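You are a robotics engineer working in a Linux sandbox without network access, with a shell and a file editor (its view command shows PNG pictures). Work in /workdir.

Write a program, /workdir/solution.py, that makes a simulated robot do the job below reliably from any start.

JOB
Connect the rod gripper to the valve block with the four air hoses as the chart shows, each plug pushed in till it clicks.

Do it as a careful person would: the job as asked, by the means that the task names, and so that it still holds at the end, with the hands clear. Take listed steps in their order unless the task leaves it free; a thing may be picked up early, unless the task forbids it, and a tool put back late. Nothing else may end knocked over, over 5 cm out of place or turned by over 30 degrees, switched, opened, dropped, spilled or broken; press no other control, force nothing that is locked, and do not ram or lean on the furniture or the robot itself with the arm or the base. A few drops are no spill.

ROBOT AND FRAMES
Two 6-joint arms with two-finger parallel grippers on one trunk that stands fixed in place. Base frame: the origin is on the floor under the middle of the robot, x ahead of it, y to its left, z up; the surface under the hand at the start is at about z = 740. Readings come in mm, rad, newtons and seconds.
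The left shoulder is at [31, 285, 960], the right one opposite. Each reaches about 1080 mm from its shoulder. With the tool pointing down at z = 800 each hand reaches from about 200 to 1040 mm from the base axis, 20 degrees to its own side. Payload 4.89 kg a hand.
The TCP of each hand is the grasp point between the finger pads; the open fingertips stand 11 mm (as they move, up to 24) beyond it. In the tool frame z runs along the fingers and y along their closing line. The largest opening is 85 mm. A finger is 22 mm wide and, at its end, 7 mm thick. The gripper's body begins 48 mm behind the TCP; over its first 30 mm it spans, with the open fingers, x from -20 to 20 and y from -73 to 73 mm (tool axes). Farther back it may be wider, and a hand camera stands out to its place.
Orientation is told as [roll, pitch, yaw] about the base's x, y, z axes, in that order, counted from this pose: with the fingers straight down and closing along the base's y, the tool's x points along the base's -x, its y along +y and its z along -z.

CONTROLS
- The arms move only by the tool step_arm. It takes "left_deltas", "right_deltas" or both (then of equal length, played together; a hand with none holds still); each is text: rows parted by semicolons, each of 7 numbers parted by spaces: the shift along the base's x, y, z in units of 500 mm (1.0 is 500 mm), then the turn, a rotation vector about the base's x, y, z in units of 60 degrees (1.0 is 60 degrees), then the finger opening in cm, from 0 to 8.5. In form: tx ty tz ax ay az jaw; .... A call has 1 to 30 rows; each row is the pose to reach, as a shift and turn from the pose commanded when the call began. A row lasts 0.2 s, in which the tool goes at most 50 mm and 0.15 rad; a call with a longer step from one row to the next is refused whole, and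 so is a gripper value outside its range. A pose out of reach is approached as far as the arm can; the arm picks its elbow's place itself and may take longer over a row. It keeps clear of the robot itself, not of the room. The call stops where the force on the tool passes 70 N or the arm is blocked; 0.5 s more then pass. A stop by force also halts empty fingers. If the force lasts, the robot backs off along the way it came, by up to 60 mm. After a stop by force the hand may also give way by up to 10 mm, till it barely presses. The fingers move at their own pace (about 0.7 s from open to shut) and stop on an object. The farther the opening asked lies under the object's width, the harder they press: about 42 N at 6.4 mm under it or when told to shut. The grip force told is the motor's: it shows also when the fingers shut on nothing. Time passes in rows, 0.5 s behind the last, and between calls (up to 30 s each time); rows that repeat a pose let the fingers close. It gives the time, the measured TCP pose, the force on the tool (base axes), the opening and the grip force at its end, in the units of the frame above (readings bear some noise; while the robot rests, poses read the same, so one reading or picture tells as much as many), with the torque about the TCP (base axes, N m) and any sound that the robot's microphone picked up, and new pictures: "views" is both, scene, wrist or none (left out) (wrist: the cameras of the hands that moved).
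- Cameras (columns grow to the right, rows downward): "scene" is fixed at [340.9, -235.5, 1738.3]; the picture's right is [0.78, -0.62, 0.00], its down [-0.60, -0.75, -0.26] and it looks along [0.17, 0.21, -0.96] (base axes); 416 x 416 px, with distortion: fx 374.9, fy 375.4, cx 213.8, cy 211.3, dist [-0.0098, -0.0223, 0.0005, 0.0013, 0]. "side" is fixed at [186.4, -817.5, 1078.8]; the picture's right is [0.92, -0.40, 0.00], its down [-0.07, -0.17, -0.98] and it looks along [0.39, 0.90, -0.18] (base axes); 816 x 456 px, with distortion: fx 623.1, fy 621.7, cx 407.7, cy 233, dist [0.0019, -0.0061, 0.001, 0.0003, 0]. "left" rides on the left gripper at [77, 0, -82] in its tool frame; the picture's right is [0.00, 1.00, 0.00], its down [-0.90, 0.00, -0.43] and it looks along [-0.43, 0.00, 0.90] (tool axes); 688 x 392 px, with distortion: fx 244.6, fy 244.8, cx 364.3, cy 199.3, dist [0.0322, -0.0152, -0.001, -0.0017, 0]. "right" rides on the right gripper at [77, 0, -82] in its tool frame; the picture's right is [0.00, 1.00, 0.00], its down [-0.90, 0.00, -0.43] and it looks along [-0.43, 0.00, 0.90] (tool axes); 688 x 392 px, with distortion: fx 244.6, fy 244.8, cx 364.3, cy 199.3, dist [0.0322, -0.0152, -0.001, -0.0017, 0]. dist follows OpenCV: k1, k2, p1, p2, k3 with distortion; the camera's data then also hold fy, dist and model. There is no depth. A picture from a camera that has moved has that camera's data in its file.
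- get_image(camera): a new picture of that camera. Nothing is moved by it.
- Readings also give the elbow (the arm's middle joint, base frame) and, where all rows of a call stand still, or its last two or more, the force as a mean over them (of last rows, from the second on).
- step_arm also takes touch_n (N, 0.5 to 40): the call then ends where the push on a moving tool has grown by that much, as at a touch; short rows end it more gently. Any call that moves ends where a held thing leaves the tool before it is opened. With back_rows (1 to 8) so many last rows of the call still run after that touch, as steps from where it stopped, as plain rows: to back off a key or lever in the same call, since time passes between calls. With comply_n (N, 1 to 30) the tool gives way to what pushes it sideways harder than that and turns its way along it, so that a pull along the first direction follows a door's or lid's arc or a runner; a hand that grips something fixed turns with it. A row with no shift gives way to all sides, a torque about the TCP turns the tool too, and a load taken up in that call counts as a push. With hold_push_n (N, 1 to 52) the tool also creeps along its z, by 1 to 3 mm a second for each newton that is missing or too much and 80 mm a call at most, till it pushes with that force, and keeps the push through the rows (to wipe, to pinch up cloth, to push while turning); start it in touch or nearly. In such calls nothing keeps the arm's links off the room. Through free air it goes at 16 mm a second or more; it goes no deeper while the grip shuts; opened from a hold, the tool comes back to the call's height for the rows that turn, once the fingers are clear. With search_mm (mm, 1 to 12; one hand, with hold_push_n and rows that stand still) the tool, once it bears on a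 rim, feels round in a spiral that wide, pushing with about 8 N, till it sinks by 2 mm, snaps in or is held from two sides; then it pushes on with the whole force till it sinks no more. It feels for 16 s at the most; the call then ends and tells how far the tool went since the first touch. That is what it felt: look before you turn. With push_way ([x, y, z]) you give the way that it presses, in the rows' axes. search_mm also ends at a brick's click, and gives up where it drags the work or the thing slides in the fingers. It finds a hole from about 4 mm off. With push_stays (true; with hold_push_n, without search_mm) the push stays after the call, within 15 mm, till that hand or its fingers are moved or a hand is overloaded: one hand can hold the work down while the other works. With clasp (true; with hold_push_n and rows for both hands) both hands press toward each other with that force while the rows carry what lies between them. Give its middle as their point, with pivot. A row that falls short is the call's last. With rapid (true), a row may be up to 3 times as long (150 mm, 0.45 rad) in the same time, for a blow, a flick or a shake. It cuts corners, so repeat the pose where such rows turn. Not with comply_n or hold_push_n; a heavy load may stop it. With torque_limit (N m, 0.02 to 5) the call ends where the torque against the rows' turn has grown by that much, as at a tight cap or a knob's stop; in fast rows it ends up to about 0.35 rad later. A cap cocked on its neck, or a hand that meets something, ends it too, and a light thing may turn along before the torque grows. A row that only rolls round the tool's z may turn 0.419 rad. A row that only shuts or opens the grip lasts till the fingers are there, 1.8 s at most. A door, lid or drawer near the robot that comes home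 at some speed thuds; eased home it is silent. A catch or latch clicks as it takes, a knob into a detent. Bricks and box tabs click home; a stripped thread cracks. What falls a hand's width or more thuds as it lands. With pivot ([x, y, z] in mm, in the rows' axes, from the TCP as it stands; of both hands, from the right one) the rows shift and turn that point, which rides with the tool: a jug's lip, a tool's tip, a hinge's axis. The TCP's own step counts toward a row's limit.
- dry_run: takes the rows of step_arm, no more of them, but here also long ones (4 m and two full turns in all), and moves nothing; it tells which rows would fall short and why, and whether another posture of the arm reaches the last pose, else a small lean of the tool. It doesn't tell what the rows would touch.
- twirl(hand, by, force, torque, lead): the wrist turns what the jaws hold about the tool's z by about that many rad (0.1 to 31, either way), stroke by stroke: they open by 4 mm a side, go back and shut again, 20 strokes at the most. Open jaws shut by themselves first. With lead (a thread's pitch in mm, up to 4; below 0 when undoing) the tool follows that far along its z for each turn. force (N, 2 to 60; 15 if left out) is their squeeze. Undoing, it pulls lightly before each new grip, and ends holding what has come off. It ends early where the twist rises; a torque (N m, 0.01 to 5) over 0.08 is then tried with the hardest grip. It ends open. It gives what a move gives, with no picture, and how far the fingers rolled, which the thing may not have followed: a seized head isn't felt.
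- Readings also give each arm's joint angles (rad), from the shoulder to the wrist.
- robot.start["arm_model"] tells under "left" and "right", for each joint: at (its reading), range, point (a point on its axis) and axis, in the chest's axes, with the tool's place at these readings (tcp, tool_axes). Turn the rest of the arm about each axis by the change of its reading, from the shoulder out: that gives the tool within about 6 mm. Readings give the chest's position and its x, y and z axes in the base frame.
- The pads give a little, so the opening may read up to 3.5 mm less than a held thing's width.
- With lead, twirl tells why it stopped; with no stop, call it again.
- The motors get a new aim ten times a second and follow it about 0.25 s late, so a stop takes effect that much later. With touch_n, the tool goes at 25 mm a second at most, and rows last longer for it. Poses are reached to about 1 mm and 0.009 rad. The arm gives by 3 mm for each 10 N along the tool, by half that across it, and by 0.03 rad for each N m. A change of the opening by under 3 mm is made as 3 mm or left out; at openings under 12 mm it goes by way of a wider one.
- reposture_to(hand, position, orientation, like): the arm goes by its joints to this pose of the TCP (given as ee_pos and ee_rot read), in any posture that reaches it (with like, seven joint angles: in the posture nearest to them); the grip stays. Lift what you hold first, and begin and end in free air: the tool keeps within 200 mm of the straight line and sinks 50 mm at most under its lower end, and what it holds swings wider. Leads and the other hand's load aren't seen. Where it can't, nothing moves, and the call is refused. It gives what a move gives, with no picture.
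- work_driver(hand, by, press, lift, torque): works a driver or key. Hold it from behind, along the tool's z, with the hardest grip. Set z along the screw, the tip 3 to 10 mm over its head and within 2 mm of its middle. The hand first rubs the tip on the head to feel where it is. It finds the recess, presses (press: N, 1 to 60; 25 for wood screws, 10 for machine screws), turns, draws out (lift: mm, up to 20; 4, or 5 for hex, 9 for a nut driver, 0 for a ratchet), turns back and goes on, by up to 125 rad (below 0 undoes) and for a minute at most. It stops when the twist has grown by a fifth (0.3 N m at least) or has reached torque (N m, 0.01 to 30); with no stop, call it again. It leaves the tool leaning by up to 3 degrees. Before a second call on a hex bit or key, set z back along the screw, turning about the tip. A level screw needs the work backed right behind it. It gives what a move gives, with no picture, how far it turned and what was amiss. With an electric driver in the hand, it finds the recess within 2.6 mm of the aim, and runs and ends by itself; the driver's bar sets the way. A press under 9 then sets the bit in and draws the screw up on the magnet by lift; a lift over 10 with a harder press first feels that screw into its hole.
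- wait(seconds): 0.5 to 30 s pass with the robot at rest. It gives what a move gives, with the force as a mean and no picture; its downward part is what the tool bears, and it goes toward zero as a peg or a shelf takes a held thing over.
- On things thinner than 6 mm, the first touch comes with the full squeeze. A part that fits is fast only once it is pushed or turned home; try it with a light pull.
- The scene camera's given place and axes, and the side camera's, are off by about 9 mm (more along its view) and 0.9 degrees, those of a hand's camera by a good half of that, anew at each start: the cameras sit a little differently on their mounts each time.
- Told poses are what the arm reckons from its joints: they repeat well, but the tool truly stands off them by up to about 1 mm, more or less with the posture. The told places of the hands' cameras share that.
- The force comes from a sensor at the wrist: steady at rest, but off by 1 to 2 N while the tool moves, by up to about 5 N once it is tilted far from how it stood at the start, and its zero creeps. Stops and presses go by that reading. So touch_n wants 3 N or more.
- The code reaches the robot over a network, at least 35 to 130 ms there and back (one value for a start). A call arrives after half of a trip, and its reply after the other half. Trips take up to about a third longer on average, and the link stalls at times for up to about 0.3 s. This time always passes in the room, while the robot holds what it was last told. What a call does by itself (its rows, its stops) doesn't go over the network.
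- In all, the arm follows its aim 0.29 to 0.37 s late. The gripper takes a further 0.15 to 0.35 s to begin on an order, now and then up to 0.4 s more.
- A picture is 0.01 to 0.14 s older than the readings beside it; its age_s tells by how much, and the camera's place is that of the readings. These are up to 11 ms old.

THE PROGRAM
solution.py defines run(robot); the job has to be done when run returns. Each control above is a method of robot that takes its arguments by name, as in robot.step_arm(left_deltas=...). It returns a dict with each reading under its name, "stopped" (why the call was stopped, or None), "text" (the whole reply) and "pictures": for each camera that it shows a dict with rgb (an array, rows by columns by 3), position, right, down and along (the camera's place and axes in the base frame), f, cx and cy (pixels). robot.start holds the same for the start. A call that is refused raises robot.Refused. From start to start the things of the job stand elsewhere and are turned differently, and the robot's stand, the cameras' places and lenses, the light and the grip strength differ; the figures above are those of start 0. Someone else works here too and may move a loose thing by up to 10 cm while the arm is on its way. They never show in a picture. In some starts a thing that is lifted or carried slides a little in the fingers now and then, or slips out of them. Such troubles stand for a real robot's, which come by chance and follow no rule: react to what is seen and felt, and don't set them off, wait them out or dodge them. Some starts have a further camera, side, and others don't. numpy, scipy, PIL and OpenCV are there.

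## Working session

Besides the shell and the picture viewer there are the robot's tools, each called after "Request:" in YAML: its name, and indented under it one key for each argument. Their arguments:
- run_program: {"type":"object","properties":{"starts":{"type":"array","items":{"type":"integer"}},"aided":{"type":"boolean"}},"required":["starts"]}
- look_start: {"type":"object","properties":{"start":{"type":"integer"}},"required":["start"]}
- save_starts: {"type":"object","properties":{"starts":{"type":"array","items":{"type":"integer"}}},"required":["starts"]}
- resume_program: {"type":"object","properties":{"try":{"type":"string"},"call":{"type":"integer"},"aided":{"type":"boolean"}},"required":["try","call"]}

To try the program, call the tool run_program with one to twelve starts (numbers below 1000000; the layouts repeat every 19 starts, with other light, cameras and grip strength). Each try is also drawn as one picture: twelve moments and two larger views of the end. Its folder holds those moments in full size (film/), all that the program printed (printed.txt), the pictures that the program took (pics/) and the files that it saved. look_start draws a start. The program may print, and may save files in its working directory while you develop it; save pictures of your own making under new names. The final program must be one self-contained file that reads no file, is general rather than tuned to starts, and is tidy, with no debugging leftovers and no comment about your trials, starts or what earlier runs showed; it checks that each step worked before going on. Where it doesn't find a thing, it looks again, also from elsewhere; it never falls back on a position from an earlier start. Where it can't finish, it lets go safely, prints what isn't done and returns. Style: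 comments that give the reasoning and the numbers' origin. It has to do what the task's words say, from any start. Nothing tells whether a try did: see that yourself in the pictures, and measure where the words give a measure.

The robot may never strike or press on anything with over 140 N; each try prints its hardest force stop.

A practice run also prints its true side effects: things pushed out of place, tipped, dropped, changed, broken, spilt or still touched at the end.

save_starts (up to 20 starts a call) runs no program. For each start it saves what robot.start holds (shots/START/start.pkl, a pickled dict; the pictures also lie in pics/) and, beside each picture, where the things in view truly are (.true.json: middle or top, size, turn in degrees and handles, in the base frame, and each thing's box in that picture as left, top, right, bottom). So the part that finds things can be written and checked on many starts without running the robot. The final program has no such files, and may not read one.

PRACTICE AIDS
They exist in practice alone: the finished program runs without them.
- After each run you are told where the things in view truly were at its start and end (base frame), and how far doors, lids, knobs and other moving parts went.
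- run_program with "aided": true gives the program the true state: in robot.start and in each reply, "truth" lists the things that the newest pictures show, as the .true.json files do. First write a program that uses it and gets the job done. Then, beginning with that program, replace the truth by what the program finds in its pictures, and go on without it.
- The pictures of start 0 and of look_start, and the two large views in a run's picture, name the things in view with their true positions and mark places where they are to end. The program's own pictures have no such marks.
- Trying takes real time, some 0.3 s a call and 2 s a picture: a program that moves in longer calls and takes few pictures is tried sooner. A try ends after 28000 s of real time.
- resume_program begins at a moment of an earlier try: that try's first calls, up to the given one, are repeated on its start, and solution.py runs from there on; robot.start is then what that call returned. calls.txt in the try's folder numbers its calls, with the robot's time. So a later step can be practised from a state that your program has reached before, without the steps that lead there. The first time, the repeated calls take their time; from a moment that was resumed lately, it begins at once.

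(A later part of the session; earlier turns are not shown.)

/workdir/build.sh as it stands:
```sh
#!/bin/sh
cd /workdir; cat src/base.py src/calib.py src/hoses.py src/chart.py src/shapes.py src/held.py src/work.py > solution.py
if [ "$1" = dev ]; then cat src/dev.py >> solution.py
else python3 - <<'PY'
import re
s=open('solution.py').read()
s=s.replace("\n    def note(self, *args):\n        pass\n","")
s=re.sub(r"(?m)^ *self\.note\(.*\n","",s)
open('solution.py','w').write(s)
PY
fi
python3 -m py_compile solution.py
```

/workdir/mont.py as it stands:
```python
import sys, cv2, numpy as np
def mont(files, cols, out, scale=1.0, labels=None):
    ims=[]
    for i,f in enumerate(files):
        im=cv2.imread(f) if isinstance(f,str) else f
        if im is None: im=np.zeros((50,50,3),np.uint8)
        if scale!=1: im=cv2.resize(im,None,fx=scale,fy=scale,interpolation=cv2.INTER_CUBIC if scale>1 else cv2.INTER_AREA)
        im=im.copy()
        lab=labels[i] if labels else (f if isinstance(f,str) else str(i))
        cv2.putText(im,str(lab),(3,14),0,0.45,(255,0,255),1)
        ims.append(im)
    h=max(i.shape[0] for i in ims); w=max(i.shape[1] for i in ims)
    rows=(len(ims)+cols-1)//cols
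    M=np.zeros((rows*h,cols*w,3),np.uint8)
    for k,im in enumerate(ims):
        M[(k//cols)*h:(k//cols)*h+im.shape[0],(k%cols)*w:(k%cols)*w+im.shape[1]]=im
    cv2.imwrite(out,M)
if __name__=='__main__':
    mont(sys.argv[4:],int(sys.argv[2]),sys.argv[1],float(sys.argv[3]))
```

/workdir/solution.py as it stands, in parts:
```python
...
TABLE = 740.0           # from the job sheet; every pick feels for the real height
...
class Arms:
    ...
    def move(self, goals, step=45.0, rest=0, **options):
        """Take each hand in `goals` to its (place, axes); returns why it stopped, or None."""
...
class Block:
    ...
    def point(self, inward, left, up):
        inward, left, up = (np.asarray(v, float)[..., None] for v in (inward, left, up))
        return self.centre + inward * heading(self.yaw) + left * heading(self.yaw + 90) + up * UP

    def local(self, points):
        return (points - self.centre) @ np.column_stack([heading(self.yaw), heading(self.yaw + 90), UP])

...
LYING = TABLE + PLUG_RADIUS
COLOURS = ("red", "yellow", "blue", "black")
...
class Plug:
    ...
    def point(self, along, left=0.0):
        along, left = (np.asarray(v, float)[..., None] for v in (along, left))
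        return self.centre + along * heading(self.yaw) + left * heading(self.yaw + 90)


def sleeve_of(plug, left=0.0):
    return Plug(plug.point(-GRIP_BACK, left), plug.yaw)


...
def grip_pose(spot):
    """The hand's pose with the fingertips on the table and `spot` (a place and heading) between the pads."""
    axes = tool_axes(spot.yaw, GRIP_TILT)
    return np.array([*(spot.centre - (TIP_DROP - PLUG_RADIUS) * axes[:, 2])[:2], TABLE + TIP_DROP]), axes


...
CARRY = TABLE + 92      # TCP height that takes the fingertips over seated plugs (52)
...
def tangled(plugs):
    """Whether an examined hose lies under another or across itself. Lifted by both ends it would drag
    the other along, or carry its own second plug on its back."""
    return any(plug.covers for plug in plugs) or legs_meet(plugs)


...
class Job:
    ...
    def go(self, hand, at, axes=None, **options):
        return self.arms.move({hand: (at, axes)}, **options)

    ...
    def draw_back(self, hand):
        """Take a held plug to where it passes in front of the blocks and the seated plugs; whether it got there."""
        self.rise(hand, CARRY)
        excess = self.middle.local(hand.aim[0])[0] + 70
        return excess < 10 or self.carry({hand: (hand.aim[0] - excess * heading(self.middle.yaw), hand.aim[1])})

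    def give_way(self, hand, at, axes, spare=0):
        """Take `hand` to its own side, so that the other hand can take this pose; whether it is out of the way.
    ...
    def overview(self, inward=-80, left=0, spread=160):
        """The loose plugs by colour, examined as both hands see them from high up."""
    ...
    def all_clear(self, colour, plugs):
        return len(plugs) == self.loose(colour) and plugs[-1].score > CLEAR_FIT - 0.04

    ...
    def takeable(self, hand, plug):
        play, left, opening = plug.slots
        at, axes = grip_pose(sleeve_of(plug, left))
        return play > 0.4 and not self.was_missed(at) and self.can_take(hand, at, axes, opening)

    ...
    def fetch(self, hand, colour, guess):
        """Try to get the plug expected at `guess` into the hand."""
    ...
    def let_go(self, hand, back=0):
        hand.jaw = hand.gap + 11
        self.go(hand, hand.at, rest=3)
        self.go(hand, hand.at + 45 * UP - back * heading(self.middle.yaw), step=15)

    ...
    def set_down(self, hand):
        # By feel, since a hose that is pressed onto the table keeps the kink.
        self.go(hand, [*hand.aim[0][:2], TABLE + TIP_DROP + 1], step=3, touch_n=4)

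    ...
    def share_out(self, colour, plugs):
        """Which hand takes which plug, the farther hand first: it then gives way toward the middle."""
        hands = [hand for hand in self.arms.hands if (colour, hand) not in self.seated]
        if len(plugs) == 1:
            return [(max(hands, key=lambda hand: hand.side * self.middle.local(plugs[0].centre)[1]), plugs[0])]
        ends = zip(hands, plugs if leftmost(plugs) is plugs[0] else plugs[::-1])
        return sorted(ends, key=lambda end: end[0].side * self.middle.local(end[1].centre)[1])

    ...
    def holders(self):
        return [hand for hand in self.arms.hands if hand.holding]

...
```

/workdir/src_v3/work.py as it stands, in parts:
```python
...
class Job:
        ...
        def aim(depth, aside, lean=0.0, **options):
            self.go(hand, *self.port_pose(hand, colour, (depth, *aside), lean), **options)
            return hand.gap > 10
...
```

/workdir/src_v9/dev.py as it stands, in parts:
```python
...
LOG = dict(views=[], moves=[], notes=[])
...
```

View /workdir/runs/027_start1010/film.png

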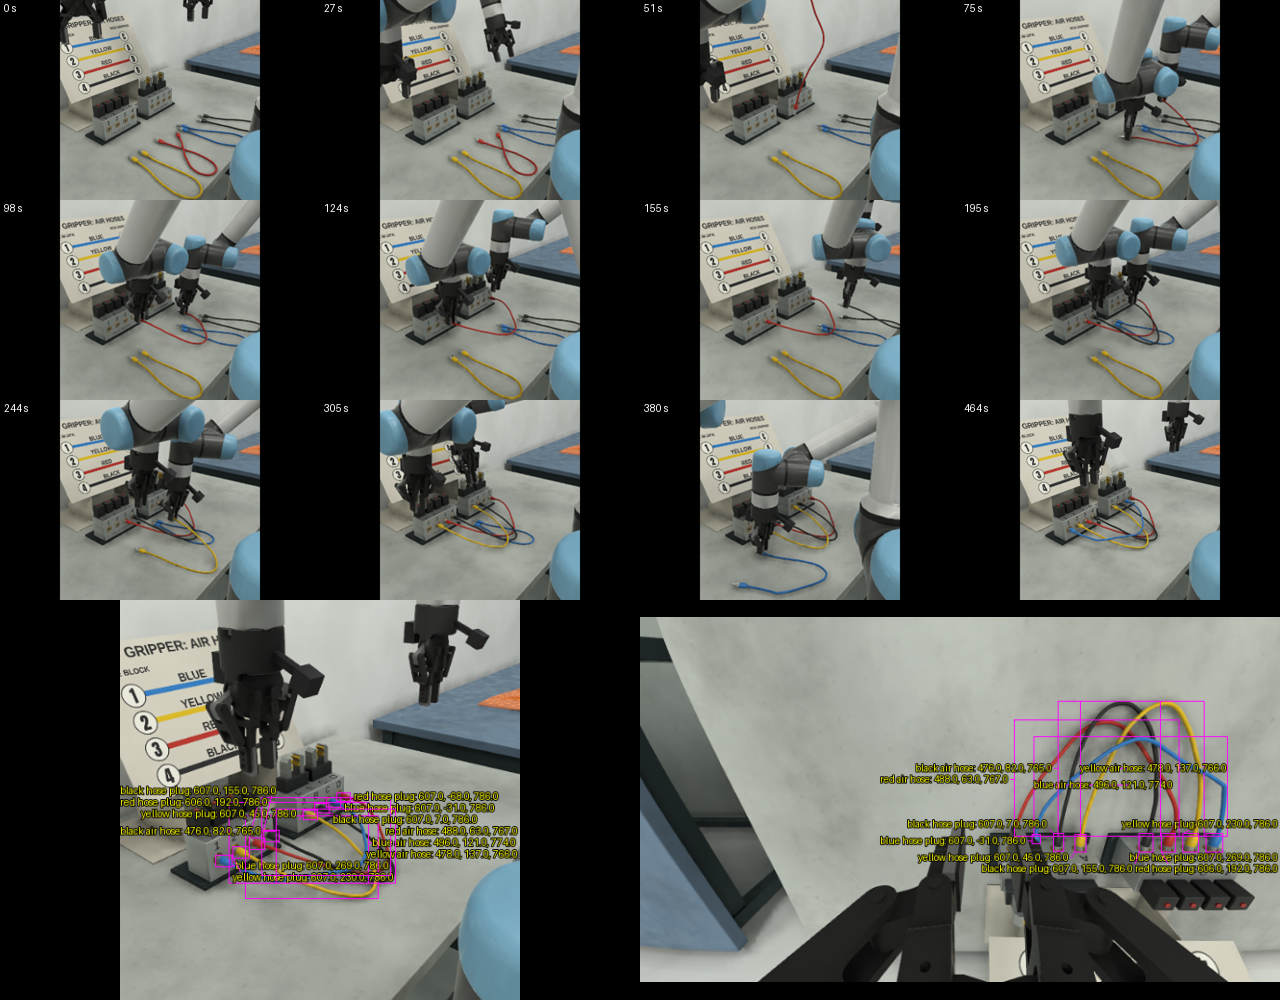

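View /workdir/v/a.png

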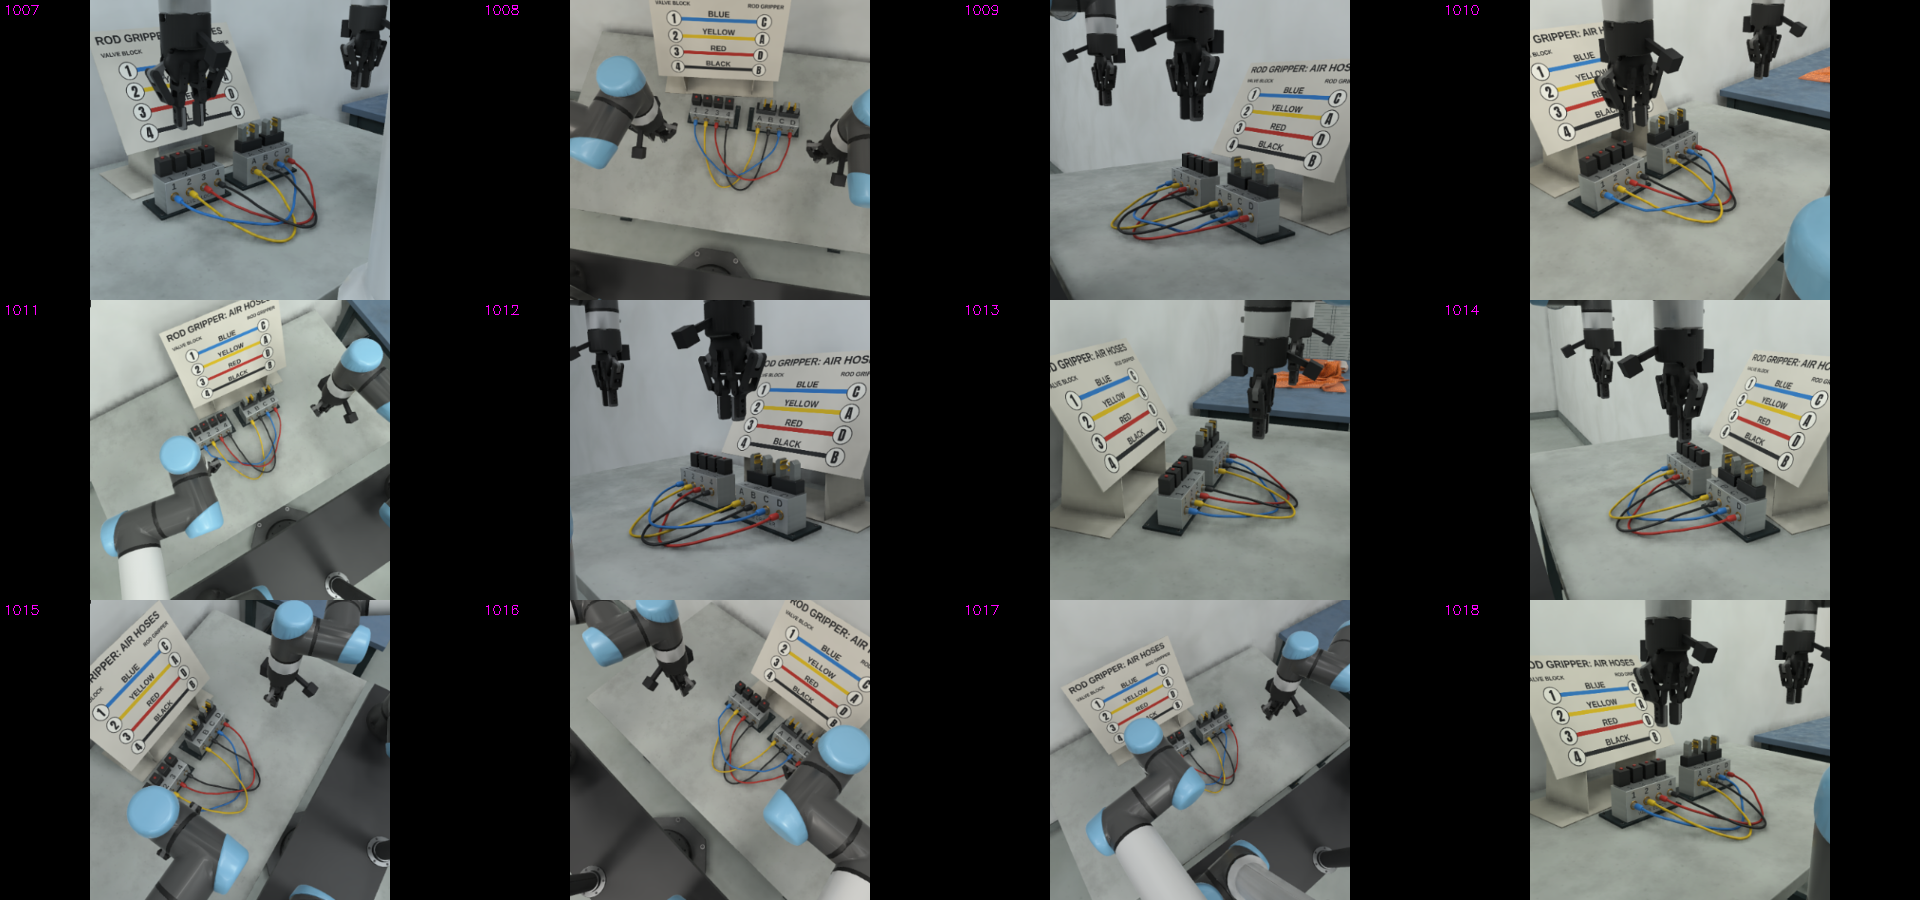

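Request:
run_program:
  starts: [1019,1020,1021,1022,1023,1024,1025,2010,2011,2012,2013,2009]

```text
start 1019: the program ran to its end; ended at 410 s after 244 calls; force stops 0; side effects: none; picture: runs/028_start1019/film.png
truly, at the start (base frame, mm): blue air hose middle [521.0, -51.0, 743.0]; blue hose plug middle [655.0, -70.0, 747.0], turned -107.0 degrees; blue hose plug middle [642.0, -110.0, 747.0], turned -107.0 degrees; yellow air hose middle [535.0, 239.0, 743.0]; yellow hose plug middle [655.0, 304.0, 747.0], turned -70.0 degrees; yellow hose plug middle [669.0, 264.0, 747.0], turned -70.0 degrees; red air hose middle [523.0, 129.0, 743.0]; red hose plug middle [649.0, 181.0, 747.0], turned -76.0 degrees; red hose plug middle [659.0, 140.0, 747.0], turned -76.0 degrees; black air hose middle [407.0, -248.0, 743.0]; black hose plug middle [517.0, -169.0, 747.0], turned -63.0 degrees; black hose plug middle [536.0, -207.0, 747.0], turned -63.0 degrees; hose chart middle [928.0, -48.0, 928.0], turned -92.0 degrees
truly, at the end (base frame, mm): blue air hose middle [595.0, 18.0, 763.0]; blue hose plug middle [707.0, 168.0, 785.0], turned -88.0 degrees; blue hose plug middle [707.0, -131.0, 786.0], turned -91.0 degrees; yellow air hose middle [578.0, 38.0, 767.0]; yellow hose plug middle [707.0, 131.0, 786.0], turned -89.0 degrees; yellow hose plug middle [707.0, -55.0, 786.0], turned -90.0 degrees; red air hose middle [588.0, -37.0, 763.0]; red hose plug middle [707.0, 93.0, 785.0], turned -89.0 degrees; red hose plug middle [707.0, -169.0, 786.0], turned -90.0 degrees; black air hose middle [577.0, -17.0, 765.0]; black hose plug middle [707.0, 55.0, 786.0], turned -90.0 degrees; black hose plug middle [707.0, -93.0, 786.0],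 turned -91.0 degrees; hose chart middle [928.0, -48.0, 928.0], turned -92.0 degrees
All four hoses are connected.

start 1020: the program ran to its end; ended at 394 s after 230 calls; force stops 0; side effects: none; picture: runs/028_start1020/film.png
truly, at the start (base frame, mm): blue air hose middle [437.0, -193.0, 743.0]; blue hose plug middle [549.0, -117.0, 747.0], turned -65.0 degrees; blue hose plug middle [567.0, -155.0, 747.0], turned -65.0 degrees; yellow air hose middle [532.0, 67.0, 743.0]; yellow hose plug middle [654.0, 131.0, 747.0], turned -71.0 degrees; yellow hose plug middle [663.0, 91.0, 747.0], turned -70.0 degrees; red air hose middle [522.0, -54.0, 745.0]; red hose plug middle [633.0, 6.0, 747.0], turned 125.0 degrees; red hose plug middle [652.0, -23.0, 749.0], turned 96.0 degrees; black air hose middle [432.0, -301.0, 743.0]; black hose plug middle [553.0, -241.0, 747.0], turned -73.0 degrees; black hose plug middle [565.0, -281.0, 747.0], turned -73.0 degrees
truly, at the end (base frame, mm): blue air hose middle [595.0, -81.0, 763.0]; blue hose plug middle [707.0, 68.0, 786.0], turned -88.0 degrees; blue hose plug middle [707.0, -231.0, 786.0], turned -92.0 degrees; yellow air hose middle [578.0, -62.0, 767.0]; yellow hose plug middle [707.0, 31.0, 786.0], turned -90.0 degrees; yellow hose plug middle [707.0, -155.0, 786.0], turned -90.0 degrees; red air hose middle [589.0, -139.0, 768.0]; red hose plug middle [707.0, -269.0, 786.0], turned 89.0 degrees; red hose plug middle [707.0, -7.0, 786.0], turned 91.0 degrees; black air hose middle [577.0, -117.0, 766.0]; black hose plug middle [707.0, -45.0, 786.0], turned -90.0 degrees; black hose plug middle [707.0, -193.0, 786.0], turned -90.0 degrees
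All four hoses are connected.

start 1021: the program ran to its end; ended at 398 s after 233 calls; force stops 0; side effects: none; picture: runs/028_start1021/film.png
truly, at the start (base frame, mm): blue air hose middle [280.0, -71.0, 743.0]; blue hose plug middle [400.0, -42.0, 747.0], turned -92.0 degrees; blue hose plug middle [423.0, -72.0, 747.0], turned -84.0 degrees; yellow air hose middle [299.0, 114.0, 743.0]; yellow hose plug middle [426.0, 162.0, 747.0], turned -78.0 degrees; yellow hose plug middle [434.0, 121.0, 747.0], turned -78.0 degrees; red air hose middle [344.0, 6.0, 743.0]; red hose plug middle [477.0, 3.0, 747.0], turned -94.0 degrees; red hose plug middle [474.0, -39.0, 747.0], turned -95.0 degrees; black air hose middle [303.0, -222.0, 743.0]; black hose plug middle [432.0, -181.0, 747.0], turned -81.0 degrees; black hose plug middle [439.0, -222.0, 747.0], turned -81.0 degrees; hose chart middle [788.0, -109.0, 928.0], turned -86.0 degrees
truly, at the end (base frame, mm): blue air hose middle [445.0, -32.0, 763.0]; blue hose plug middle [557.0, 118.0, 786.0], turned -89.0 degrees; blue hose plug middle [557.0, -181.0, 786.0], turned -91.0 degrees; yellow air hose middle [428.0, -12.0, 767.0]; yellow hose plug middle [557.0, 81.0, 786.0], turned -89.0 degrees; yellow hose plug middle [557.0, -105.0, 786.0], turned -90.0 degrees; red air hose middle [438.0, -83.0, 764.0]; red hose plug middle [557.0, 43.0, 786.0], turned -90.0 degrees; red hose plug middle [557.0, -219.0, 786.0], turned -91.0 degrees; black air hose middle [427.0, -67.0, 765.0]; black hose plug middle [557.0, 5.0, 786.0], turned -90.0 degrees; black hose plug middle [557.0, -143.0, 786.0], turned -90.0 degrees; hose chart middle [788.0, -109.0, 928.0], turned -86.0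 degrees
All four hoses are connected.

start 1022: the program ran to its end; ended at 571 s after 329 calls; force stops 0; side effects: none; picture: runs/028_start1022/film.png
truly, at the start (base frame, mm): blue air hose middle [400.0, -10.0, 746.0]; blue hose plug middle [545.0, -11.0, 749.0], turned -104.0 degrees; blue hose plug middle [503.0, -109.0, 747.0], turned -120.0 degrees; yellow air hose middle [512.0, 351.0, 743.0]; yellow hose plug middle [648.0, 363.0, 747.0], turned -94.0 degrees; yellow hose plug middle [645.0, 321.0, 747.0], turned -94.0 degrees; red air hose middle [431.0, -36.0, 745.0]; red hose plug middle [524.0, 69.0, 747.0], turned -50.0 degrees; red hose plug middle [554.0, 19.0, 747.0], turned -56.0 degrees; black air hose middle [523.0, -222.0, 743.0]; black hose plug middle [655.0, -193.0, 747.0], turned -87.0 degrees; black hose plug middle [657.0, -235.0, 747.0], turned -87.0 degrees; hose chart middle [833.0, 90.0, 928.0], turned -92.0 degrees
truly, at the end (base frame, mm): blue air hose middle [495.0, 68.0, 766.0]; blue hose plug middle [607.0, 218.0, 786.0], turned -89.0 degrees; blue hose plug middle [607.0, -81.0, 786.0], turned -91.0 degrees; yellow air hose middle [478.0, 89.0, 766.0]; yellow hose plug middle [607.0, 181.0, 786.0], turned -90.0 degrees; yellow hose plug middle [607.0, -5.0, 786.0], turned -91.0 degrees; red air hose middle [488.0, 12.0, 763.0]; red hose plug middle [607.0, 142.0, 786.0], turned -89.0 degrees; red hose plug middle [607.0, -119.0, 786.0], turned -92.0 degrees; black air hose middle [476.0, 32.0, 768.0]; black hose plug middle [607.0, 105.0, 786.0], turned -90.0 degrees; black hose plug middle [607.0, -43.0, 786.0], turned -90.0 degrees; hose chart middle [833.0, 90.0, 928.0], turned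 -92.0 degrees
All four hoses are connected.

start 1023: the program ran to its end; ended at 626 s after 326 calls; force stops 0; side effects: none; picture: runs/028_start1023/film.png
truly, at the start (base frame, mm): blue air hose middle [357.0, -19.0, 743.0]; blue hose plug middle [492.0, -18.0, 747.0], turned -99.0 degrees; blue hose plug middle [486.0, -59.0, 747.0], turned -99.0 degrees; yellow air hose middle [441.0, 214.0, 746.0]; yellow hose plug middle [566.0, 259.0, 747.0], turned -79.0 degrees; yellow hose plug middle [574.0, 241.0, 747.0], turned -71.0 degrees; red air hose middle [359.0, 131.0, 745.0]; red hose plug middle [487.0, 123.0, 747.0], turned -107.0 degrees; red hose plug middle [492.0, 91.0, 747.0], turned -96.0 degrees; black air hose middle [382.0, -219.0, 743.0]; black hose plug middle [517.0, -223.0, 747.0], turned -101.0 degrees; black hose plug middle [510.0, -265.0, 747.0], turned -101.0 degrees; hose chart middle [807.0, -10.0, 928.0], turned -93.0 degrees
truly, at the end (base frame, mm): blue air hose middle [445.0, 20.0, 763.0]; blue hose plug middle [557.0, 168.0, 786.0], turned -89.0 degrees; blue hose plug middle [557.0, -131.0, 786.0], turned -91.0 degrees; yellow air hose middle [446.0, 37.0, 776.0]; yellow hose plug middle [557.0, -55.0, 786.0], turned -90.0 degrees; yellow hose plug middle [557.0, 131.0, 786.0], turned -89.0 degrees; red air hose middle [441.0, -34.0, 774.0]; red hose plug middle [557.0, 93.0, 786.0], turned -89.0 degrees; red hose plug middle [557.0, -169.0, 785.0], turned -90.0 degrees; black air hose middle [427.0, -16.0, 763.0]; black hose plug middle [557.0, 55.0, 786.0], turned -89.0 degrees; black hose plug middle [557.0, -93.0, 786.0], turned -90.0 degrees
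All four hoses are connected.

start 1024: the program ran to its end; ended at 427 s after 228 calls; force stops 0; side effects: none; picture: runs/028_start1024/film.png
truly, at the start (base frame, mm): blue air hose middle [389.0, -154.0, 745.0]; blue hose plug middle [523.0, -148.0, 747.0], turned 95.0 degrees; blue hose plug middle [510.0, -189.0, 749.0], turned 69.0 degrees; yellow air hose middle [379.0, 201.0, 743.0]; yellow hose plug middle [508.0, 159.0, 747.0], turned -117.0 degrees; yellow hose plug middle [489.0, 121.0, 747.0], turned -117.0 degrees; red air hose middle [419.0, -36.0, 743.0]; red hose plug middle [536.0, 34.0, 747.0], turned -67.0 degrees; red hose plug middle [551.0, -4.0, 747.0], turned -67.0 degrees; black air hose middle [448.0, -349.0, 743.0]; black hose plug middle [568.0, -286.0, 747.0], turned -71.0 degrees; black hose plug middle [582.0, -326.0, 747.0], turned -71.0 degrees
truly, at the end (base frame, mm): blue air hose middle [495.0, -31.0, 772.0]; blue hose plug middle [607.0, -181.0, 786.0], turned 89.0 degrees; blue hose plug middle [607.0, 119.0, 786.0], turned 90.0 degrees; yellow air hose middle [479.0, -14.0, 763.0]; yellow hose plug middle [607.0, 81.0, 786.0], turned -89.0 degrees; yellow hose plug middle [607.0, -105.0, 786.0], turned -90.0 degrees; red air hose middle [488.0, -89.0, 764.0]; red hose plug middle [607.0, 43.0, 786.0], turned -89.0 degrees; red hose plug middle [607.0, -219.0, 786.0], turned -91.0 degrees; black air hose middle [476.0, -67.0, 769.0]; black hose plug middle [607.0, 5.0, 786.0], turned -90.0 degrees; black hose plug middle [607.0, -143.0, 786.0], turned -90.0 degrees
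All four hoses are connected.

start 1025: the program ran to its end; ended at 467 s after 241 calls; force stops 0; side effects: none; picture: runs/028_start1025/film.png
truly, at the start (base frame, mm): blue air hose middle [478.0, -143.0, 743.0]; blue hose plug middle [610.0, -109.0, 747.0], turned -85.0 degrees; blue hose plug middle [614.0, -151.0, 747.0], turned -85.0 degrees; yellow air hose middle [490.0, 173.0, 745.0]; yellow hose plug middle [619.0, 156.0, 749.0], turned 89.0 degrees; yellow hose plug middle [611.0, 120.0, 747.0], turned 63.0 degrees; red air hose middle [530.0, 82.0, 743.0]; red hose plug middle [657.0, 45.0, 747.0], turned -116.0 degrees; red hose plug middle [651.0, 17.0, 747.0], turned -111.0 degrees; black air hose middle [564.0, -342.0, 743.0]; black hose plug middle [700.0, -333.0, 747.0], turned -95.0 degrees; black hose plug middle [696.0, -375.0, 747.0], turned -95.0 degrees
truly, at the end (base frame, mm): blue air hose middle [595.0, -80.0, 764.0]; blue hose plug middle [707.0, 69.0, 786.0], turned -88.0 degrees; blue hose plug middle [707.0, -231.0, 786.0], turned -91.0 degrees; yellow air hose middle [579.0, -63.0, 768.0]; yellow hose plug middle [707.0, -155.0, 785.0], turned 90.0 degrees; yellow hose plug middle [707.0, 31.0, 786.0], turned 90.0 degrees; red air hose middle [588.0, -139.0, 764.0]; red hose plug middle [707.0, -7.0, 786.0], turned -89.0 degrees; red hose plug middle [707.0, -269.0, 786.0], turned -90.0 degrees; black air hose middle [576.0, -121.0, 767.0]; black hose plug middle [707.0, -45.0, 786.0], turned -90.0 degrees; black hose plug middle [707.0, -193.0, 786.0], turned -90.0 degrees
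All four hoses are connected.

start 2010: the program ran to its end; ended at 478 s after 266 calls; force stops 0; side effects: none; picture: runs/028_start2010/film.png
truly, at the start (base frame, mm): blue air hose middle [400.0, -10.0, 746.0]; blue hose plug middle [545.0, -11.0, 749.0], turned -104.0 degrees; blue hose plug middle [503.0, -109.0, 747.0], turned -120.0 degrees; yellow air hose middle [512.0, 351.0, 743.0]; yellow hose plug middle [648.0, 363.0, 747.0], turned -94.0 degrees; yellow hose plug middle [645.0, 321.0, 747.0], turned -94.0 degrees; red air hose middle [431.0, -36.0, 745.0]; red hose plug middle [524.0, 69.0, 747.0], turned -50.0 degrees; red hose plug middle [554.0, 19.0, 747.0], turned -56.0 degrees; black air hose middle [523.0, -222.0, 743.0]; black hose plug middle [655.0, -193.0, 747.0], turned -87.0 degrees; black hose plug middle [657.0, -235.0, 747.0], turned -87.0 degrees; hose chart middle [833.0, 90.0, 928.0], turned -92.0 degrees
truly, at the end (base frame, mm): blue air hose middle [495.0, 69.0, 767.0]; blue hose plug middle [607.0, 218.0, 786.0], turned -89.0 degrees; blue hose plug middle [607.0, -81.0, 786.0], turned -91.0 degrees; yellow air hose middle [478.0, 89.0, 766.0]; yellow hose plug middle [607.0, 181.0, 786.0], turned -90.0 degrees; yellow hose plug middle [607.0, -5.0, 786.0], turned -90.0 degrees; red air hose middle [488.0, 11.0, 763.0]; red hose plug middle [607.0, 142.0, 786.0], turned -89.0 degrees; red hose plug middle [607.0, -119.0, 786.0], turned -91.0 degrees; black air hose middle [476.0, 32.0, 768.0]; black hose plug middle [607.0, 105.0, 786.0], turned -90.0 degrees; black hose plug middle [607.0, -43.0, 786.0], turned -90.0 degrees; hose chart middle [833.0, 90.0, 928.0], turned -92.0 degrees
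All four hoses are connected.

start 2011: the program ran to its end; ended at 528 s after 277 calls; force stops 0; side effects: none; picture: runs/028_start2011/film.png
truly, at the start (base frame, mm): blue air hose middle [357.0, -19.0, 743.0]; blue hose plug middle [492.0, -18.0, 747.0], turned -99.0 degrees; blue hose plug middle [486.0, -59.0, 747.0], turned -99.0 degrees; yellow air hose middle [441.0, 214.0, 746.0]; yellow hose plug middle [566.0, 259.0, 747.0], turned -79.0 degrees; yellow hose plug middle [574.0, 241.0, 747.0], turned -71.0 degrees; red air hose middle [359.0, 131.0, 745.0]; red hose plug middle [487.0, 123.0, 747.0], turned -107.0 degrees; red hose plug middle [492.0, 91.0, 747.0], turned -96.0 degrees; black air hose middle [382.0, -219.0, 743.0]; black hose plug middle [517.0, -223.0, 747.0], turned -101.0 degrees; black hose plug middle [510.0, -265.0, 747.0], turned -101.0 degrees; hose chart middle [807.0, -10.0, 928.0], turned -93.0 degrees
truly, at the end (base frame, mm): blue air hose middle [445.0, 20.0, 763.0]; blue hose plug middle [557.0, 168.0, 786.0], turned -89.0 degrees; blue hose plug middle [557.0, -131.0, 786.0], turned -91.0 degrees; yellow air hose middle [428.0, 34.0, 767.0]; yellow hose plug middle [557.0, 131.0, 786.0], turned -90.0 degrees; yellow hose plug middle [557.0, -55.0, 786.0], turned -90.0 degrees; red air hose middle [437.0, -39.0, 769.0]; red hose plug middle [557.0, 93.0, 786.0], turned -89.0 degrees; red hose plug middle [557.0, -169.0, 786.0], turned -91.0 degrees; black air hose middle [427.0, -20.0, 763.0]; black hose plug middle [557.0, 55.0, 786.0], turned -89.0 degrees; black hose plug middle [557.0, -93.0, 786.0], turned -90.0 degrees
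All four hoses are connected.

start 2012: the program ran to its end; ended at 369 s after 217 calls; force stops 0; side effects: none; picture: runs/028_start2012/film.png
truly, at the start (base frame, mm): blue air hose middle [389.0, -154.0, 745.0]; blue hose plug middle [523.0, -148.0, 747.0], turned 95.0 degrees; blue hose plug middle [510.0, -189.0, 749.0], turned 69.0 degrees; yellow air hose middle [379.0, 201.0, 743.0]; yellow hose plug middle [508.0, 159.0, 747.0], turned -117.0 degrees; yellow hose plug middle [489.0, 121.0, 747.0], turned -117.0 degrees; red air hose middle [419.0, -36.0, 743.0]; red hose plug middle [536.0, 34.0, 747.0], turned -67.0 degrees; red hose plug middle [551.0, -4.0, 747.0], turned -67.0 degrees; black air hose middle [448.0, -349.0, 743.0]; black hose plug middle [568.0, -286.0, 747.0], turned -71.0 degrees; black hose plug middle [582.0, -326.0, 747.0], turned -71.0 degrees; hose chart middle [838.0, -57.0, 928.0], turned -90.0 degrees
truly, at the end (base frame, mm): blue air hose middle [495.0, -31.0, 769.0]; blue hose plug middle [607.0, -181.0, 786.0], turned 89.0 degrees; blue hose plug middle [606.0, 118.0, 786.0], turned 91.0 degrees; yellow air hose middle [478.0, -12.0, 767.0]; yellow hose plug middle [607.0, 81.0, 786.0], turned -90.0 degrees; yellow hose plug middle [607.0, -105.0, 786.0], turned -91.0 degrees; red air hose middle [488.0, -89.0, 764.0]; red hose plug middle [607.0, 42.0, 786.0], turned -89.0 degrees; red hose plug middle [607.0, -219.0, 786.0], turned -91.0 degrees; black air hose middle [476.0, -67.0, 769.0]; black hose plug middle [607.0, 5.0, 786.0], turned -90.0 degrees; black hose plug middle [607.0, -143.0, 786.0], turned -91.0 degrees
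All four hoses are connected.

start 2013: the program ran to its end; ended at 475 s after 243 calls; force stops 0; side effects: none; picture: runs/028_start2013/film.png
truly, at the start (base frame, mm): blue air hose middle [478.0, -143.0, 743.0]; blue hose plug middle [610.0, -109.0, 747.0], turned -85.0 degrees; blue hose plug middle [614.0, -151.0, 747.0], turned -85.0 degrees; yellow air hose middle [490.0, 173.0, 745.0]; yellow hose plug middle [619.0, 156.0, 749.0], turned 89.0 degrees; yellow hose plug middle [611.0, 120.0, 747.0], turned 63.0 degrees; red air hose middle [530.0, 82.0, 743.0]; red hose plug middle [657.0, 45.0, 747.0], turned -116.0 degrees; red hose plug middle [651.0, 17.0, 747.0], turned -111.0 degrees; black air hose middle [564.0, -342.0, 743.0]; black hose plug middle [700.0, -333.0, 747.0], turned -95.0 degrees; black hose plug middle [696.0, -375.0, 747.0], turned -95.0 degrees
truly, at the end (base frame, mm): blue air hose middle [595.0, -79.0, 764.0]; blue hose plug middle [707.0, 69.0, 786.0], turned -88.0 degrees; blue hose plug middle [707.0, -230.0, 786.0], turned -93.0 degrees; yellow air hose middle [579.0, -63.0, 768.0]; yellow hose plug middle [707.0, -155.0, 786.0], turned 90.0 degrees; yellow hose plug middle [707.0, 31.0, 786.0], turned 91.0 degrees; red air hose middle [588.0, -139.0, 764.0]; red hose plug middle [707.0, -7.0, 786.0], turned -89.0 degrees; red hose plug middle [707.0, -269.0, 786.0], turned -90.0 degrees; black air hose middle [576.0, -121.0, 768.0]; black hose plug middle [707.0, -45.0, 786.0], turned -89.0 degrees; black hose plug middle [707.0, -193.0, 786.0], turned -90.0 degrees
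All four hoses are connected.

start 2009: the program ran to its end; ended at 486 s after 268 calls; force stops 0; side effects: none; picture: runs/028_start2009/film.png
truly, at the start (base frame, mm): blue air hose middle [280.0, -71.0, 743.0]; blue hose plug middle [400.0, -42.0, 747.0], turned -92.0 degrees; blue hose plug middle [423.0, -72.0, 747.0], turned -83.0 degrees; yellow air hose middle [299.0, 114.0, 743.0]; yellow hose plug middle [426.0, 162.0, 747.0], turned -78.0 degrees; yellow hose plug middle [434.0, 121.0, 747.0], turned -78.0 degrees; red air hose middle [344.0, 6.0, 743.0]; red hose plug middle [477.0, 3.0, 747.0], turned -94.0 degrees; red hose plug middle [474.0, -39.0, 747.0], turned -95.0 degrees; black air hose middle [303.0, -222.0, 743.0]; black hose plug middle [432.0, -181.0, 747.0], turned -81.0 degrees; black hose plug middle [439.0, -222.0, 747.0], turned -81.0 degrees; hose chart middle [788.0, -109.0, 928.0], turned -86.0 degrees
truly, at the end (base frame, mm): blue air hose middle [445.0, -30.0, 764.0]; blue hose plug middle [557.0, 119.0, 786.0], turned -89.0 degrees; blue hose plug middle [557.0, -180.0, 786.0], turned -92.0 degrees; yellow air hose middle [428.0, -14.0, 767.0]; yellow hose plug middle [557.0, 81.0, 786.0], turned -90.0 degrees; yellow hose plug middle [557.0, -105.0, 786.0], turned -90.0 degrees; red air hose middle [438.0, -84.0, 765.0]; red hose plug middle [557.0, 43.0, 786.0], turned -89.0 degrees; red hose plug middle [557.0, -219.0, 786.0], turned -91.0 degrees; black air hose middle [427.0, -70.0, 765.0]; black hose plug middle [557.0, 5.0, 786.0], turned -89.0 degrees; black hose plug middle [557.0, -143.0, 786.0], turned -90.0 degrees; hose chart middle [788.0, -109.0, 928.0], turned -86.0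 degrees
All four hoses are connected.
```

```bash
cd /workdir && python3 - <<'E'
import glob,cv2,numpy as np
from mont import mont
ims=[];labs=[]
for d in sorted(glob.glob('runs/028_*')):
    im=cv2.imread(sorted(glob.glob(d+'/film/*'))[-1]); ims.append(im[:,120:520].copy()); labs.append(d[-4:])
mont(ims,4,'v/a.png',1,labs)
E
cat > src/exp9.py <<'E'


DEV_TIME = 1600
_read = Job.read_chart
def read_chart(self):
    _read(self)
    rng = np.random.default_rng(int(abs(self.arms.left.camera[0]).sum() * 1000))
    done = 0
    for colour in map(str, rng.permutation(COLOURS)):
        found = self.overview()
        plugs = found[colour]
        if done == 2 or not self.all_clear(colour, plugs) or tangled(plugs):
            continue
        ends = self.share_out(colour, plugs)
        if not all(self.takeable(*e) for e in ends):
            continue
        mine = np.mean([p.centre for p in plugs], 0)
        others = sorted((np.mean([p.centre for p in found[c]], 0) for c in COLOURS if c != colour and found[c]), key=lambda c: np.linalg.norm(c - mine))
        got = [self.fetch(hand, colour, plug) for hand, plug in ends]
        if all(got):
            goal = self.middle.local(others[0] + [rng.uniform(-45, 45), rng.uniform(-75, 75), 0])
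            goal = self.middle.point(np.clip(goal[0], -170, -55), np.clip(goal[1], -230, 230), 0)
            frame = Plug([*goal[:2], LYING], rng.uniform(-25, 25))
            def pose(left, z, ahead=0):
                at, axes = grip_pose(sleeve_of(Plug(frame.point(ahead, left), frame.yaw)))
                return np.array([*at[:2], z]), axes
            L, R = self.arms.hands
            for h in (L, R): self.draw_back(h)
            self.arms.move({h: (h.aim[0] * [1, 1, 0] + [0, 0, TABLE + 330], None) for h in (L, R)}, step=20)
            self.arms.move({L: pose(21, TABLE + 330, -200), R: pose(-125, TABLE + 330, -200)}, step=20, rest=3)
            self.arms.move({L: pose(21, TABLE + 170, -130), R: pose(-125, TABLE + 170, -130)}, step=20)
            self.arms.move({L: pose(21, CARRY), R: pose(-125, CARRY)}, step=20)
            self.set_down(L); self.let_go(L)
            at, axes = pose(-21, CARRY)
            self.give_way(L, at, axes); self.go(R, at, axes, step=15)
            done += 1
        for h in self.holders():
            self.set_down(h); self.let_go(h)
    self.missed = []
    LOG["notes"].append(f"{self.arms.robot.n} t{LOG['moves'][-1]['t']:.0f} hose === {done}")
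Job.read_chart = read_chart
E
./build.sh dev && cat src/exp9.py >> solution.py && python3 -m py_compile solution.py
```

```text
(no output)
```

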